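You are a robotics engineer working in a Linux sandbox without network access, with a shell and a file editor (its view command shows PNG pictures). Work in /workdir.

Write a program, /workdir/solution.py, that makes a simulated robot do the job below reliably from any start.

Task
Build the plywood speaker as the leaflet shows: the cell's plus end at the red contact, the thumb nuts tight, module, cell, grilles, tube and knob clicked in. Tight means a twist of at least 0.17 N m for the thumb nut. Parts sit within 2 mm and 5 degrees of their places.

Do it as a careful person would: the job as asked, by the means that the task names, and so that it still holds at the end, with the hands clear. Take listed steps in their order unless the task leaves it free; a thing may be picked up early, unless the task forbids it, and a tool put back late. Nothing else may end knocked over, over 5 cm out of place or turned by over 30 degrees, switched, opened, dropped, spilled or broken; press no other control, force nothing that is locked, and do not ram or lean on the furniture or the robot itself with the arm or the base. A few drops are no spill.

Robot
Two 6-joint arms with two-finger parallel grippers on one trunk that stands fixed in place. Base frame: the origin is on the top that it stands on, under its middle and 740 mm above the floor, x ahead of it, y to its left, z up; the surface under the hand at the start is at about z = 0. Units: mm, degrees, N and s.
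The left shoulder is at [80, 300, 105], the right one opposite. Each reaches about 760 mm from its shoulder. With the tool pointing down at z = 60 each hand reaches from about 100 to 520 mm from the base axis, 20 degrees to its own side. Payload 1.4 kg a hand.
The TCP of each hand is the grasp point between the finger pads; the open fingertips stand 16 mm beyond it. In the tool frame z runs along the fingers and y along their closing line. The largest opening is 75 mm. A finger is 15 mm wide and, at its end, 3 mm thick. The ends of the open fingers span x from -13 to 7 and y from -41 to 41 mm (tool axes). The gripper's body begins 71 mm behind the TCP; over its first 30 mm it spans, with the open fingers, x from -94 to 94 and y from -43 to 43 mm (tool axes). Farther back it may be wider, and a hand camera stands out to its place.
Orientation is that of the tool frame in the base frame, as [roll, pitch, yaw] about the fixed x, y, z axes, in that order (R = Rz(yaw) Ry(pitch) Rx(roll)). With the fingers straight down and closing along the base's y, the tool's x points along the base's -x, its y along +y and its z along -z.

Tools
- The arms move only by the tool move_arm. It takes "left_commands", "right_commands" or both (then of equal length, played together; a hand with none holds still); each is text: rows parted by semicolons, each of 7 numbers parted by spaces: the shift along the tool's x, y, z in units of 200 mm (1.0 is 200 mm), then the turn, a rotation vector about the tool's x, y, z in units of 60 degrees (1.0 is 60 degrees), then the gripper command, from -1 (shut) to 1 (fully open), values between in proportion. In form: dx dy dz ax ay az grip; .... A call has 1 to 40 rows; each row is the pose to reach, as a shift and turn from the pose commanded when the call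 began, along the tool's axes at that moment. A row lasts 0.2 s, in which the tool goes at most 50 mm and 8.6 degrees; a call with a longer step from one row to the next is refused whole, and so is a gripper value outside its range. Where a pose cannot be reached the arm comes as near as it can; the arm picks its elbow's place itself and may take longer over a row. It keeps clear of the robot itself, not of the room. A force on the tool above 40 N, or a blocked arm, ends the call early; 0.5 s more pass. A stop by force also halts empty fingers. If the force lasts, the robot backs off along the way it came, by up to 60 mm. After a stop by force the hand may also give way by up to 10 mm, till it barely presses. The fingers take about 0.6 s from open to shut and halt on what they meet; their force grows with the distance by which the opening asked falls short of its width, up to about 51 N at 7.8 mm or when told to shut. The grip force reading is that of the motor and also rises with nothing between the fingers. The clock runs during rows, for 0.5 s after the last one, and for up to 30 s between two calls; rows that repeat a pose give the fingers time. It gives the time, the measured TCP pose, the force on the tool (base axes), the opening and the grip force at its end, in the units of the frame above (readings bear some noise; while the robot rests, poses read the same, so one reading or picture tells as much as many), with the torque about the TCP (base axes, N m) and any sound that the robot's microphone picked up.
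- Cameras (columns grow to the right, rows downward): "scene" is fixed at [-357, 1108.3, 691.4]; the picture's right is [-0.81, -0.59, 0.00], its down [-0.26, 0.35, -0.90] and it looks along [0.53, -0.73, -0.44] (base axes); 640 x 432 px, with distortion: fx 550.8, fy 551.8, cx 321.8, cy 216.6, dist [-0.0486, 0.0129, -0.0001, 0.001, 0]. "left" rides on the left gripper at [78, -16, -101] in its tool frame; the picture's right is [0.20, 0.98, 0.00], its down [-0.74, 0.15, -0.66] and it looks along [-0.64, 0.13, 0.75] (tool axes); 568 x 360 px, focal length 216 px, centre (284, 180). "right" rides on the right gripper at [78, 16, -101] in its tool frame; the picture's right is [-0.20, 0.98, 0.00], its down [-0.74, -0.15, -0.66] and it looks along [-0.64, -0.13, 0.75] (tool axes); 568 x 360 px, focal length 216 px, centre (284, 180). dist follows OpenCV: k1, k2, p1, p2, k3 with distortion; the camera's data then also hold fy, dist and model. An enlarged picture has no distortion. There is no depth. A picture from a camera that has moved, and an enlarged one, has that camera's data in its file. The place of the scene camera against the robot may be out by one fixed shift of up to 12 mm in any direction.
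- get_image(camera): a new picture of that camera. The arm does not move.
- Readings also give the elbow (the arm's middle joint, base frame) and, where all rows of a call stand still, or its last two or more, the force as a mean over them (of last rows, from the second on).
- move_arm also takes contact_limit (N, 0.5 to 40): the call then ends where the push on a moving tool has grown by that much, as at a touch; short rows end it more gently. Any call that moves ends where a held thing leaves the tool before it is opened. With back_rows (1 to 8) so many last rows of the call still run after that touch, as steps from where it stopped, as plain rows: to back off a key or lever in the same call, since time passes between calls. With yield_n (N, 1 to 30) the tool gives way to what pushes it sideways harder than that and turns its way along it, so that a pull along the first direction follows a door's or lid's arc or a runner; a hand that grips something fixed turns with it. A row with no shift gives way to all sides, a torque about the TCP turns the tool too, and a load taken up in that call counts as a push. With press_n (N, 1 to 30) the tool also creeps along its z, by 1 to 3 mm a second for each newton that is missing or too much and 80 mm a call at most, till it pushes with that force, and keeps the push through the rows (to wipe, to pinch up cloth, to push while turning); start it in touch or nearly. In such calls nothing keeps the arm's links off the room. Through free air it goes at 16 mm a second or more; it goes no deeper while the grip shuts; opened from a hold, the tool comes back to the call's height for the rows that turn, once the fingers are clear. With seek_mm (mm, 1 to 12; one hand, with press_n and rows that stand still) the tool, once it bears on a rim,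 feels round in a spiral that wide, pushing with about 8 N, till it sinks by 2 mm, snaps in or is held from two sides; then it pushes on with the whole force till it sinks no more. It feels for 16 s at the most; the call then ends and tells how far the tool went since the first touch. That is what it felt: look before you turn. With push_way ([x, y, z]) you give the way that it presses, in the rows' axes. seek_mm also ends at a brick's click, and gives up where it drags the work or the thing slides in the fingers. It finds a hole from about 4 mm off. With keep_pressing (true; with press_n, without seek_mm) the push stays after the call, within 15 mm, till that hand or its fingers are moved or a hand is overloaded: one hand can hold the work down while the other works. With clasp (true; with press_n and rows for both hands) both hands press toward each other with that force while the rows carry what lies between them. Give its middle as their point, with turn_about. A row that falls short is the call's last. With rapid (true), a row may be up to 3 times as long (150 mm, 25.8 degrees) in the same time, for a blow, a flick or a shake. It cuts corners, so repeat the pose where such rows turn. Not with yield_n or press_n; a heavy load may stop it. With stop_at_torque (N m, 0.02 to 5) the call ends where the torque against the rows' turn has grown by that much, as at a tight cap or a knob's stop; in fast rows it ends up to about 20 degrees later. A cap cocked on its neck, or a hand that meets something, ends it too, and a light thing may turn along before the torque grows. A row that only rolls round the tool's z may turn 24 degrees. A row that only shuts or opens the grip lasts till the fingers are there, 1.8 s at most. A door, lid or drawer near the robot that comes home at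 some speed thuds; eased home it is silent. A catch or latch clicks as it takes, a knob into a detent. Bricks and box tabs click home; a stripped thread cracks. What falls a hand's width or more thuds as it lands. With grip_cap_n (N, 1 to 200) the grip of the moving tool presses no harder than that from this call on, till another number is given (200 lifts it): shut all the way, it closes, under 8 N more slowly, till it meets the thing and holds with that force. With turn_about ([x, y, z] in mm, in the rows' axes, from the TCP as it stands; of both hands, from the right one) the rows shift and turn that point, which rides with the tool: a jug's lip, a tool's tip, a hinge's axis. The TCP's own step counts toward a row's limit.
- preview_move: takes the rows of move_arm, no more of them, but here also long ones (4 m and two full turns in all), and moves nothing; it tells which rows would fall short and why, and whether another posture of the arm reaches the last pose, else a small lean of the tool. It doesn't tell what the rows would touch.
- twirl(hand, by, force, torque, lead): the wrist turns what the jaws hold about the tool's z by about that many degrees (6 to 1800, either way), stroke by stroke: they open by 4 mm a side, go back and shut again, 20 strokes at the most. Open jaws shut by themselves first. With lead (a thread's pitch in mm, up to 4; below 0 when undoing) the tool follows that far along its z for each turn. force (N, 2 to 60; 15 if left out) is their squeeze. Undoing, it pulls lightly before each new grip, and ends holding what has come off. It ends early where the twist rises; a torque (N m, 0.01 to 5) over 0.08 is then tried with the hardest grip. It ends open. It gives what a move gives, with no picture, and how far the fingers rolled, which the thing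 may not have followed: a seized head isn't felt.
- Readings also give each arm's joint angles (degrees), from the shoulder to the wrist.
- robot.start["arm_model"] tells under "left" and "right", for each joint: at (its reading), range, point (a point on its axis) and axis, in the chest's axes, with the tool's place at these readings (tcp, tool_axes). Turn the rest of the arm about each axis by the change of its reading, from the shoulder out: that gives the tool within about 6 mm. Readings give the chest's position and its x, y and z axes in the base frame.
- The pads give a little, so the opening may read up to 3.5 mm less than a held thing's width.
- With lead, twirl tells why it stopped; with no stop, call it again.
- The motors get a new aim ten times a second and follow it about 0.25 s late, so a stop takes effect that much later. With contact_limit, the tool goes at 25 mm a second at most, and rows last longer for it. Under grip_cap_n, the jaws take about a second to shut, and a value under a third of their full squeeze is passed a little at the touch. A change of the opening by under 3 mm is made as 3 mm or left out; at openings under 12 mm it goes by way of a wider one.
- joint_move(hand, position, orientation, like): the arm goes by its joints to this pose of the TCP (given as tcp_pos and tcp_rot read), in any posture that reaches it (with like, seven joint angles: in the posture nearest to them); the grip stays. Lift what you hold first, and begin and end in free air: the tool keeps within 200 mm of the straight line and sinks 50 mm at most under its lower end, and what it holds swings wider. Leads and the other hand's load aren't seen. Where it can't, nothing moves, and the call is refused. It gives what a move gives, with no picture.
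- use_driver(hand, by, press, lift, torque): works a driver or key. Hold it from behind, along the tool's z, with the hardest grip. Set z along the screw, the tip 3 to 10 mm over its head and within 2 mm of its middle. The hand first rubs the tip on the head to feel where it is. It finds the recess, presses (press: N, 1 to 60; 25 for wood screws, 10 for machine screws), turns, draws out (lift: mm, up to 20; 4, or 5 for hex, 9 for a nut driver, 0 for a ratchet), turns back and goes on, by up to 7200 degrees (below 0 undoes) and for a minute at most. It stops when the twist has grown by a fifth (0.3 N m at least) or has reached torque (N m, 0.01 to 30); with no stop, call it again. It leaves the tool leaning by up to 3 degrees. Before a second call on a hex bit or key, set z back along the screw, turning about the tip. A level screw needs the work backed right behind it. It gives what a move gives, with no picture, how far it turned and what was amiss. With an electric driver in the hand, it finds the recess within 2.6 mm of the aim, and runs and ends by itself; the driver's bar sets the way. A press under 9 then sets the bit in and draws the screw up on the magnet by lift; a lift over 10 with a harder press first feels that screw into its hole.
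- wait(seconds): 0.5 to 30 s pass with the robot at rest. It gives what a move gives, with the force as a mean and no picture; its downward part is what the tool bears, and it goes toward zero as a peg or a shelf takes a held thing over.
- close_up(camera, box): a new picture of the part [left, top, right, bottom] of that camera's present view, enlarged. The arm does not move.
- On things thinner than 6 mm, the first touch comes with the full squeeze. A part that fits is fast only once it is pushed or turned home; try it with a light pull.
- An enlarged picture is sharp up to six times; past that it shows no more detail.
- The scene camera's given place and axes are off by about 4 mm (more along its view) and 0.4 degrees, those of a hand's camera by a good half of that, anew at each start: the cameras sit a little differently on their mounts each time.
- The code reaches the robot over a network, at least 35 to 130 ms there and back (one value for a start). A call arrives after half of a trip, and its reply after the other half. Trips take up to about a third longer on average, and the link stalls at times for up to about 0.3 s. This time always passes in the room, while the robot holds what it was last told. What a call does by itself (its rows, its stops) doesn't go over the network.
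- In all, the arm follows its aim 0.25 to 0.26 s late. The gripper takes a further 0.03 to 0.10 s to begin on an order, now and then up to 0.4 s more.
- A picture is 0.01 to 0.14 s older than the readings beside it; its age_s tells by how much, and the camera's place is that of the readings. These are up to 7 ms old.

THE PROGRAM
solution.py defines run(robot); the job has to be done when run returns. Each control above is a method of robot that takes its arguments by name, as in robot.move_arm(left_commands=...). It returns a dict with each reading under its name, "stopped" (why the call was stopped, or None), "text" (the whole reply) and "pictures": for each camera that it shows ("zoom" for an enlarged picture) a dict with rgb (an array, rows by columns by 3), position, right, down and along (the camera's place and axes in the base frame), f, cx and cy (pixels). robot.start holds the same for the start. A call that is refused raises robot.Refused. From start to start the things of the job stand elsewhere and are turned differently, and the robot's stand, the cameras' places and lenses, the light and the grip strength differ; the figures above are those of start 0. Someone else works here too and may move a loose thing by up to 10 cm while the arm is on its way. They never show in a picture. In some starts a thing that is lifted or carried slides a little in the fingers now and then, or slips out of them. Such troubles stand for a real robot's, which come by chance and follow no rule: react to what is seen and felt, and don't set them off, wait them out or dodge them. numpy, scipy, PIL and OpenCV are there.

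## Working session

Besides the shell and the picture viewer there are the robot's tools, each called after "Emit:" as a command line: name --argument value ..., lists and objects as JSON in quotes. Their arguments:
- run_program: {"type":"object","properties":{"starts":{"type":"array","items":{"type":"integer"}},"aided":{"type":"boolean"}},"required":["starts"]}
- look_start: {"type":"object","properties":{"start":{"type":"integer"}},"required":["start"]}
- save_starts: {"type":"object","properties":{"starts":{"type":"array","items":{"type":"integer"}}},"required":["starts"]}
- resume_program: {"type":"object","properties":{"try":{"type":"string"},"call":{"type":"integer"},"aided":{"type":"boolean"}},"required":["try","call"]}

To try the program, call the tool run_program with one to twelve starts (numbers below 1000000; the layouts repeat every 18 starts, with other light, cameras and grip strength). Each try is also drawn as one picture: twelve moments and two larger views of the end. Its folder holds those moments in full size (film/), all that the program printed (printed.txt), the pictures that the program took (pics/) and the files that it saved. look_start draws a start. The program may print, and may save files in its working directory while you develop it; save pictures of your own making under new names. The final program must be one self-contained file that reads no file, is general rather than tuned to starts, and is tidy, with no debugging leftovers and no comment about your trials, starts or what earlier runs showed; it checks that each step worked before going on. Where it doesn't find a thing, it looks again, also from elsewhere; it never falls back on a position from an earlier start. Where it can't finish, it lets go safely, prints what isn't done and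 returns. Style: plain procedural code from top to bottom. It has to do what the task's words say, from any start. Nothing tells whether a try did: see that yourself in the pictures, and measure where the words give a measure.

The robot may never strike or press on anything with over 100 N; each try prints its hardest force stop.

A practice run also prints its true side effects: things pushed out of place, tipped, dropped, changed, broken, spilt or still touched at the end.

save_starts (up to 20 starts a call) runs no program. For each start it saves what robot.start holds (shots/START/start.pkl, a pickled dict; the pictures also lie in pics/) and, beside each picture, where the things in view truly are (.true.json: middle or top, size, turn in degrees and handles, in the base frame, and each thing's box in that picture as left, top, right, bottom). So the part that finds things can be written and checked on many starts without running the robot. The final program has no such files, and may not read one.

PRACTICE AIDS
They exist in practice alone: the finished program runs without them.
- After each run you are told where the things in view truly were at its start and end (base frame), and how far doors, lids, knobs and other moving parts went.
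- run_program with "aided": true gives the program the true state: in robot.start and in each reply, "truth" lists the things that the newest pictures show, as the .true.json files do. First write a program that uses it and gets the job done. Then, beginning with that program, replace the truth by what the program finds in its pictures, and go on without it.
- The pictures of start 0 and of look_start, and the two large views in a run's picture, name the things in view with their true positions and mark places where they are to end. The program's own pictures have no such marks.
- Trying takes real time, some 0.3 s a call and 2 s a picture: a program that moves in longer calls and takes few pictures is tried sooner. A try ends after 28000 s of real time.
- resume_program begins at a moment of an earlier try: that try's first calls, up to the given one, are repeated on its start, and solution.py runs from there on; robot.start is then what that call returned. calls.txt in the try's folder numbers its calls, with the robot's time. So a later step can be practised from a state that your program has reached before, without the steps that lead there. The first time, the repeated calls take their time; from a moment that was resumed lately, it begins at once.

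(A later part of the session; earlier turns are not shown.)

Emit:
run_program --starts '[1,2,6,8,12,15]'

```text
start 1: the program ran to its end; ended at 46 s after 54 calls; force stops 0; side effects: none; picture: runs/017_start1/film.png
truly, at the start (base frame, mm): speaker cabinet middle [210.0, -27.0, 49.0], turned -90.0 degrees; speaker front panel middle [360.0, -27.0, 24.0], turned -90.0 degrees; partition middle [290.0, 173.0, 34.0], turned -90.0 degrees; loudspeaker driver middle [398.0, 173.0, 28.0], turned -90.0 degrees; partition middle [290.0, 233.0, 34.0], turned -90.0 degrees; loudspeaker driver middle [438.0, 286.0, 28.0], turned -133.0 degrees; amplifier module middle [180.0, 178.0, 39.0], turned -90.0 degrees; rechargeable cell middle [143.0, 279.0, 20.0], turned 110.0 degrees; thumb nut middle [178.0, -190.0, 19.0], turned 67.0 degrees; thumb nut middle [230.0, -227.0, 19.0], turned -90.0 degrees; thumb nut middle [146.0, -265.0, 19.0], turned 126.0 degrees; thumb nut middle [212.0, -279.0, 19.0], turned -180.0 degrees; grille middle [390.0, -232.0, 16.0], turned -90.0 degrees; grille middle [416.0, -345.0, 16.0], turned 65.0 degrees; bass tube middle [300.0, -232.0, 26.0], turned -90.0 degrees; round knob middle [300.0, -302.0, 19.0], turned -90.0 degrees
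truly, at the end (base frame, mm): speaker cabinet middle [210.0, -27.0, 49.0], turned -90.0 degrees; speaker front panel middle [360.0, -27.0, 24.0], turned -90.0 degrees; partition middle [290.0, 173.0, 34.0], turned -90.0 degrees; loudspeaker driver middle [398.0, 173.0, 28.0], turned -90.0 degrees; partition middle [290.0, 233.0, 34.0], turned -90.0 degrees; loudspeaker driver middle [438.0, 286.0, 28.0], turned -133.0 degrees; amplifier module middle [180.0, 178.0, 39.0], turned -90.0 degrees; rechargeable cell middle [143.0, 279.0, 20.0], turned 110.0 degrees; thumb nut middle [178.0, -190.0, 19.0], turned 67.0 degrees; thumb nut middle [230.0, -227.0, 19.0], turned -90.0 degrees; thumb nut middle [146.0, -265.0, 19.0], turned 126.0 degrees; thumb nut middle [212.0, -279.0, 19.0], turned -180.0 degrees; grille middle [390.0, -232.0, 16.0], turned -90.0 degrees; grille middle [416.0, -345.0, 16.0], turned 65.0 degrees; bass tube middle [300.0, -232.0, 26.0], turned -90.0 degrees; round knob middle [300.0, -302.0, 19.0], turned -90.0 degrees

start 2: the program ran to its end; ended at 42 s after 54 calls; force stops 0; side effects: none; picture: runs/017_start2/film.png
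truly, at the start (base frame, mm): speaker cabinet middle [210.0, 23.0, 49.0], turned -90.0 degrees; speaker front panel middle [360.0, 23.0, 24.0], turned -90.0 degrees; partition middle [290.0, 223.0, 34.0], turned -90.0 degrees; loudspeaker driver middle [398.0, 223.0, 28.0], turned -90.0 degrees; partition middle [290.0, 283.0, 34.0], turned -90.0 degrees; loudspeaker driver middle [405.0, 419.0, 20.0], turned -179.0 degrees; amplifier module middle [180.0, 228.0, 39.0], turned -90.0 degrees; rechargeable cell middle [180.0, 318.0, 22.0], turned -90.0 degrees; thumb nut middle [148.0, -193.0, 19.0], turned 126.0 degrees; thumb nut middle [226.0, -154.0, 19.0], turned -113.0 degrees; thumb nut middle [144.0, -236.0, 19.0], turned -80.0 degrees; thumb nut middle [199.0, -236.0, 19.0], turned 50.0 degrees; grille middle [390.0, -182.0, 16.0], turned -90.0 degrees; grille middle [371.0, -270.0, 16.0], turned -171.0 degrees; bass tube middle [319.0, -207.0, 26.0], turned 2.0 degrees; round knob middle [300.0, -252.0, 19.0], turned -90.0 degrees
truly, at the end (base frame, mm): speaker cabinet middle [210.0, 23.0, 49.0], turned -90.0 degrees; speaker front panel middle [360.0, 23.0, 24.0], turned -90.0 degrees; partition middle [290.0, 223.0, 34.0], turned -90.0 degrees; loudspeaker driver middle [398.0, 223.0, 28.0], turned -90.0 degrees; partition middle [290.0, 283.0, 34.0], turned -90.0 degrees; loudspeaker driver middle [405.0, 419.0, 20.0], turned -179.0 degrees; amplifier module middle [180.0, 228.0, 39.0], turned -90.0 degrees; rechargeable cell middle [180.0, 318.0, 22.0], turned -90.0 degrees; thumb nut middle [148.0, -193.0, 19.0], turned 126.0 degrees; thumb nut middle [226.0, -154.0, 19.0], turned -113.0 degrees; thumb nut middle [144.0, -236.0, 19.0], turned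 -80.0 degrees; thumb nut middle [199.0, -236.0, 19.0], turned 50.0 degrees; grille middle [390.0, -182.0, 16.0], turned -90.0 degrees; grille middle [371.0, -270.0, 16.0], turned -171.0 degrees; bass tube middle [319.0, -207.0, 26.0], turned 2.0 degrees; round knob middle [300.0, -252.0, 19.0], turned -90.0 degrees

start 6: the program ran to its end; ended at 44 s after 54 calls; force stops 0; side effects: none; picture: runs/017_start6/film.png
truly, at the start (base frame, mm): speaker cabinet middle [223.0, -81.0, 49.0], turned -67.0 degrees; speaker front panel middle [410.0, -77.0, 24.0], turned -90.0 degrees; partition middle [340.0, 123.0, 34.0], turned -90.0 degrees; loudspeaker driver middle [448.0, 123.0, 28.0], turned -90.0 degrees; partition middle [340.0, 183.0, 34.0], turned -90.0 degrees; loudspeaker driver middle [533.0, 280.0, 20.0], turned 115.0 degrees; amplifier module middle [230.0, 128.0, 39.0], turned -90.0 degrees; rechargeable cell middle [227.0, 230.0, 20.0], turned -177.0 degrees; thumb nut middle [225.0, -277.0, 19.0], turned -90.0 degrees; thumb nut middle [307.0, -286.0, 19.0], turned 178.0 degrees; thumb nut middle [200.0, -324.0, 19.0], turned -30.0 degrees; thumb nut middle [265.0, -365.0, 19.0], turned -57.0 degrees; grille middle [440.0, -282.0, 16.0], turned -90.0 degrees; grille middle [444.0, -399.0, 16.0], turned 56.0 degrees; bass tube middle [350.0, -282.0, 26.0], turned -90.0 degrees; round knob middle [346.0, -392.0, 19.0], turned -113.0 degrees
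truly, at the end (base frame, mm): speaker cabinet middle [223.0, -81.0, 49.0], turned -67.0 degrees; speaker front panel middle [410.0, -77.0, 24.0], turned -90.0 degrees; partition middle [340.0, 123.0, 34.0], turned -90.0 degrees; loudspeaker driver middle [448.0, 123.0, 28.0], turned -90.0 degrees; partition middle [340.0, 183.0, 34.0], turned -90.0 degrees; loudspeaker driver middle [533.0, 280.0, 20.0], turned 115.0 degrees; amplifier module middle [230.0, 128.0, 39.0], turned -90.0 degrees; rechargeable cell middle [227.0, 230.0, 20.0], turned -177.0 degrees; thumb nut middle [225.0, -277.0, 19.0], turned -90.0 degrees; thumb nut middle [307.0, -286.0, 19.0], turned 178.0 degrees; thumb nut middle [200.0, -324.0, 19.0], turned -30.0 degrees; thumb nut middle [265.0, -365.0, 19.0], turned -57.0 degrees; grille middle [440.0, -282.0, 16.0], turned -90.0 degrees; grille middle [444.0, -399.0, 16.0], turned 56.0 degrees; bass tube middle [350.0, -282.0, 26.0], turned -90.0 degrees; round knob middle [346.0, -392.0, 19.0], turned -113.0 degrees

start 8: the program ran to its end; ended at 44 s after 54 calls; force stops 0; side effects: none; picture: runs/017_start8/film.png
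truly, at the start (base frame, mm): speaker cabinet middle [241.0, 41.0, 49.0], turned 89.0 degrees; speaker front panel middle [360.0, 23.0, 24.0], turned -90.0 degrees; partition middle [290.0, 223.0, 34.0], turned -90.0 degrees; loudspeaker driver middle [398.0, 223.0, 28.0], turned -90.0 degrees; partition middle [290.0, 283.0, 34.0], turned -90.0 degrees; loudspeaker driver middle [398.0, 308.0, 28.0], turned -90.0 degrees; amplifier module middle [180.0, 228.0, 39.0], turned -90.0 degrees; rechargeable cell middle [188.0, 280.0, 20.0], turned 9.0 degrees; thumb nut middle [164.0, -138.0, 19.0], turned -113.0 degrees; thumb nut middle [257.0, -179.0, 19.0], turned 111.0 degrees; thumb nut middle [175.0, -232.0, 19.0], turned -90.0 degrees; thumb nut middle [230.0, -232.0, 19.0], turned -90.0 degrees; grille middle [427.0, -193.0, 16.0], turned 173.0 degrees; grille middle [453.0, -285.0, 15.0], turned -89.0 degrees; bass tube middle [300.0, -182.0, 26.0], turned -90.0 degrees; folded grey t-shirt middle [314.0, -541.0, 29.0], turned -89.0 degrees
truly, at the end (base frame, mm): speaker cabinet middle [241.0, 41.0, 49.0], turned 89.0 degrees; speaker front panel middle [360.0, 23.0, 24.0], turned -90.0 degrees; partition middle [290.0, 223.0, 34.0], turned -90.0 degrees; loudspeaker driver middle [398.0, 223.0, 28.0], turned -90.0 degrees; partition middle [290.0, 283.0, 34.0], turned -90.0 degrees; loudspeaker driver middle [398.0, 308.0, 28.0], turned -90.0 degrees; amplifier module middle [180.0, 228.0, 39.0], turned -90.0 degrees; rechargeable cell middle [188.0, 280.0, 20.0], turned 9.0 degrees; thumb nut middle [164.0, -138.0, 19.0], turned -113.0 degrees; thumb nut middle [257.0, -179.0, 19.0], turned 111.0 degrees; thumb nut middle [175.0, -232.0, 19.0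], turned -90.0 degrees; thumb nut middle [230.0, -232.0, 19.0], turned -90.0 degrees; grille middle [427.0, -193.0, 16.0], turned 173.0 degrees; grille middle [453.0, -285.0, 15.0], turned -89.0 degrees; bass tube middle [300.0, -182.0, 26.0], turned -90.0 degrees; round knob middle [294.0, -277.0, 19.0], turned -19.0 degrees

start 12: the program ran to its end; ended at 43 s after 54 calls; force stops 0; side effects: none; picture: runs/017_start12/film.png
truly, at the start (base frame, mm): speaker cabinet middle [198.0, 36.0, 44.0], turned -129.0 degrees; speaker front panel middle [410.0, 23.0, 24.0], turned -90.0 degrees; partition middle [340.0, 223.0, 34.0], turned -90.0 degrees; loudspeaker driver middle [448.0, 223.0, 28.0], turned -90.0 degrees; partition middle [340.0, 283.0, 34.0], turned -90.0 degrees; loudspeaker driver middle [540.0, 371.0, 20.0], turned 71.0 degrees; rechargeable cell middle [231.0, 357.0, 20.0], turned 0.0 degrees; thumb nut middle [198.0, -167.0, 19.0], turned -20.0 degrees; thumb nut middle [316.0, -141.0, 19.0], turned 105.0 degrees; thumb nut middle [191.0, -217.0, 19.0], turned -16.0 degrees; thumb nut middle [280.0, -232.0, 19.0], turned -90.0 degrees; grille middle [440.0, -182.0, 16.0], turned -90.0 degrees; grille middle [467.0, -270.0, 16.0], turned -3.0 degrees; bass tube middle [350.0, -182.0, 26.0], turned -90.0 degrees; round knob middle [350.0, -252.0, 19.0], turned -90.0 degrees; folded grey t-shirt middle [364.0, -541.0, 29.0], turned -89.0 degrees
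truly, at the end (base frame, mm): speaker cabinet middle [198.0, 36.0, 44.0], turned -129.0 degrees; speaker front panel middle [410.0, 23.0, 24.0], turned -90.0 degrees; partition middle [340.0, 223.0, 34.0], turned -90.0 degrees; loudspeaker driver middle [448.0, 223.0, 28.0], turned -90.0 degrees; partition middle [340.0, 283.0, 34.0], turned -90.0 degrees; loudspeaker driver middle [540.0, 371.0, 20.0], turned 71.0 degrees; amplifier module middle [230.0, 228.0, 39.0], turned -90.0 degrees; rechargeable cell middle [231.0, 357.0, 20.0], turned 0.0 degrees; thumb nut middle [198.0, -167.0, 19.0], turned -20.0 degrees; thumb nut middle [316.0, -141.0, 19.0], turned 105.0 degrees; thumb nut middle [191.0, -217.0, 19.0], turned -16.0 degrees; thumb nut middle [280.0, -232.0, 19.0], turned -90.0 degrees; grille middle [440.0, -182.0, 16.0], turned -90.0 degrees; grille middle [467.0, -270.0, 16.0], turned -3.0 degrees; bass tube middle [350.0, -182.0, 26.0], turned -90.0 degrees; round knob middle [350.0, -252.0, 19.0], turned -90.0 degrees

start 15: the program ran to its end; ended at 44 s after 54 calls; force stops 0; side effects: none; picture: runs/017_start15/film.png
truly, at the start (base frame, mm): speaker cabinet middle [210.0, 23.0, 49.0], turned -90.0 degrees; speaker front panel middle [360.0, 23.0, 24.0], turned -90.0 degrees; partition middle [290.0, 223.0, 34.0], turned -90.0 degrees; loudspeaker driver middle [398.0, 223.0, 28.0], turned -90.0 degrees; partition middle [290.0, 283.0, 34.0], turned -90.0 degrees; loudspeaker driver middle [440.0, 299.0, 28.0], turned 91.0 degrees; amplifier module middle [180.0, 228.0, 39.0], turned -90.0 degrees; rechargeable cell middle [148.0, 311.0, 20.0], turned 82.0 degrees; thumb nut middle [186.0, -143.0,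 19.0], turned -139.0 degrees; thumb nut middle [256.0, -183.0, 19.0], turned 108.0 degrees; thumb nut middle [213.0, -277.0, 19.0], turned 60.0 degrees; grille middle [411.0, -190.0, 16.0], turned -122.0 degrees; grille middle [459.0, -299.0, 13.0], turned -130.0 degrees; round knob middle [309.0, -274.0, 19.0], turned -6.0 degrees; folded grey t-shirt middle [314.0, -541.0, 29.0], turned -89.0 degrees; folded grey t-shirt middle [331.0, -536.0, 9.0], turned -91.0 degrees
truly, at the end (base frame, mm): speaker cabinet middle [210.0, 23.0, 49.0], turned -90.0 degrees; speaker front panel middle [360.0, 23.0, 24.0], turned -90.0 degrees; partition middle [290.0, 223.0, 34.0], turned -90.0 degrees; loudspeaker driver middle [398.0, 223.0, 28.0], turned -90.0 degrees; partition middle [290.0, 283.0, 34.0], turned -90.0 degrees; loudspeaker driver middle [440.0, 299.0, 28.0], turned 91.0 degrees; amplifier module middle [180.0, 228.0, 39.0], turned -90.0 degrees; rechargeable cell middle [148.0, 311.0, 20.0], turned 82.0 degrees; thumb nut middle [186.0, -143.0, 19.0], turned -139.0 degrees; thumb nut middle [256.0, -183.0, 19.0], turned 108.0 degrees; thumb nut middle [175.0, -232.0, 19.0], turned -90.0 degrees; thumb nut middle [213.0, -277.0, 19.0], turned 60.0 degrees; grille middle [411.0, -190.0, 16.0], turned -122.0 degrees; bass tube middle [300.0, -182.0, 26.0], turned -90.0 degrees; round knob middle [309.0, -274.0, 19.0], turned -6.0 degrees; teal t-shirt middle [244.0, 537.0, 36.0], its own corners (two of the hem, then the upper outer ends) [[189.0, 492.0, 1.0], [226.0, 608.0, 1.0], [167.0, 537.0, 4.0], [268.0, 457.0, 1.0]], the middle of its top edge [203.0, 457.0, 22.0], 14% lying open
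```

```bash
cd /workdir; ls; ls src dev; wc -l src/*.py dev/*.py
```

```text
dev
pics
runs
shots
solution.py
src
start0
v
dev:
__pycache__
ba.py
boardfit.py
cabT.pkl
cabfit.py
crop.py
dm.py
ex.py
fing.py
harness.py
id2.py
id3.py
id4.py
id5.py
ident.py
kin.py
lg.sh
lib.py
mont.py
parts.py
pfit.py
selfcol.py
show.py
t_plan.py
t_scan.py
t_small.py
t_survey.py
truth.py

src:
s00_head.py
s10_geom.py
s20_arm.py
s30_fit.py
s35_filter.py
s40_shapes.py
s45_colours.py
s50_move.py
s60_see.py
s65_survey.py
s70_plan.py
s75_handle.py
s80_fit_in.py
     9 src/s00_head.py
    70 src/s10_geom.py
   108 src/s20_arm.py
   240 src/s30_fit.py
    81 src/s35_filter.py
   150 src/s40_shapes.py
   121 src/s45_colours.py
   236 src/s50_move.py
   232 src/s60_see.py
   158 src/s65_survey.py
   147 src/s70_plan.py
   165 src/s75_handle.py
    61 src/s80_fit_in.py
    37 dev/ba.py
    22 dev/boardfit.py
    59 dev/cabfit.py
    15 dev/crop.py
     4 dev/dm.py
    28 dev/ex.py
    30 dev/fing.py
    70 dev/harness.py
     9 dev/id2.py
    24 dev/id3.py
    20 dev/id4.py
    17 dev/id5.py
    13 dev/ident.py
    39 dev/kin.py
    19 dev/lib.py
    15 dev/mont.py
    57 dev/parts.py
    29 dev/pfit.py
    18 dev/selfcol.py
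    25 dev/show.py
    37 dev/t_plan.py
    22 dev/t_scan.py
    21 dev/t_small.py
    25 dev/t_survey.py
    13 dev/truth.py
  2446 total
```

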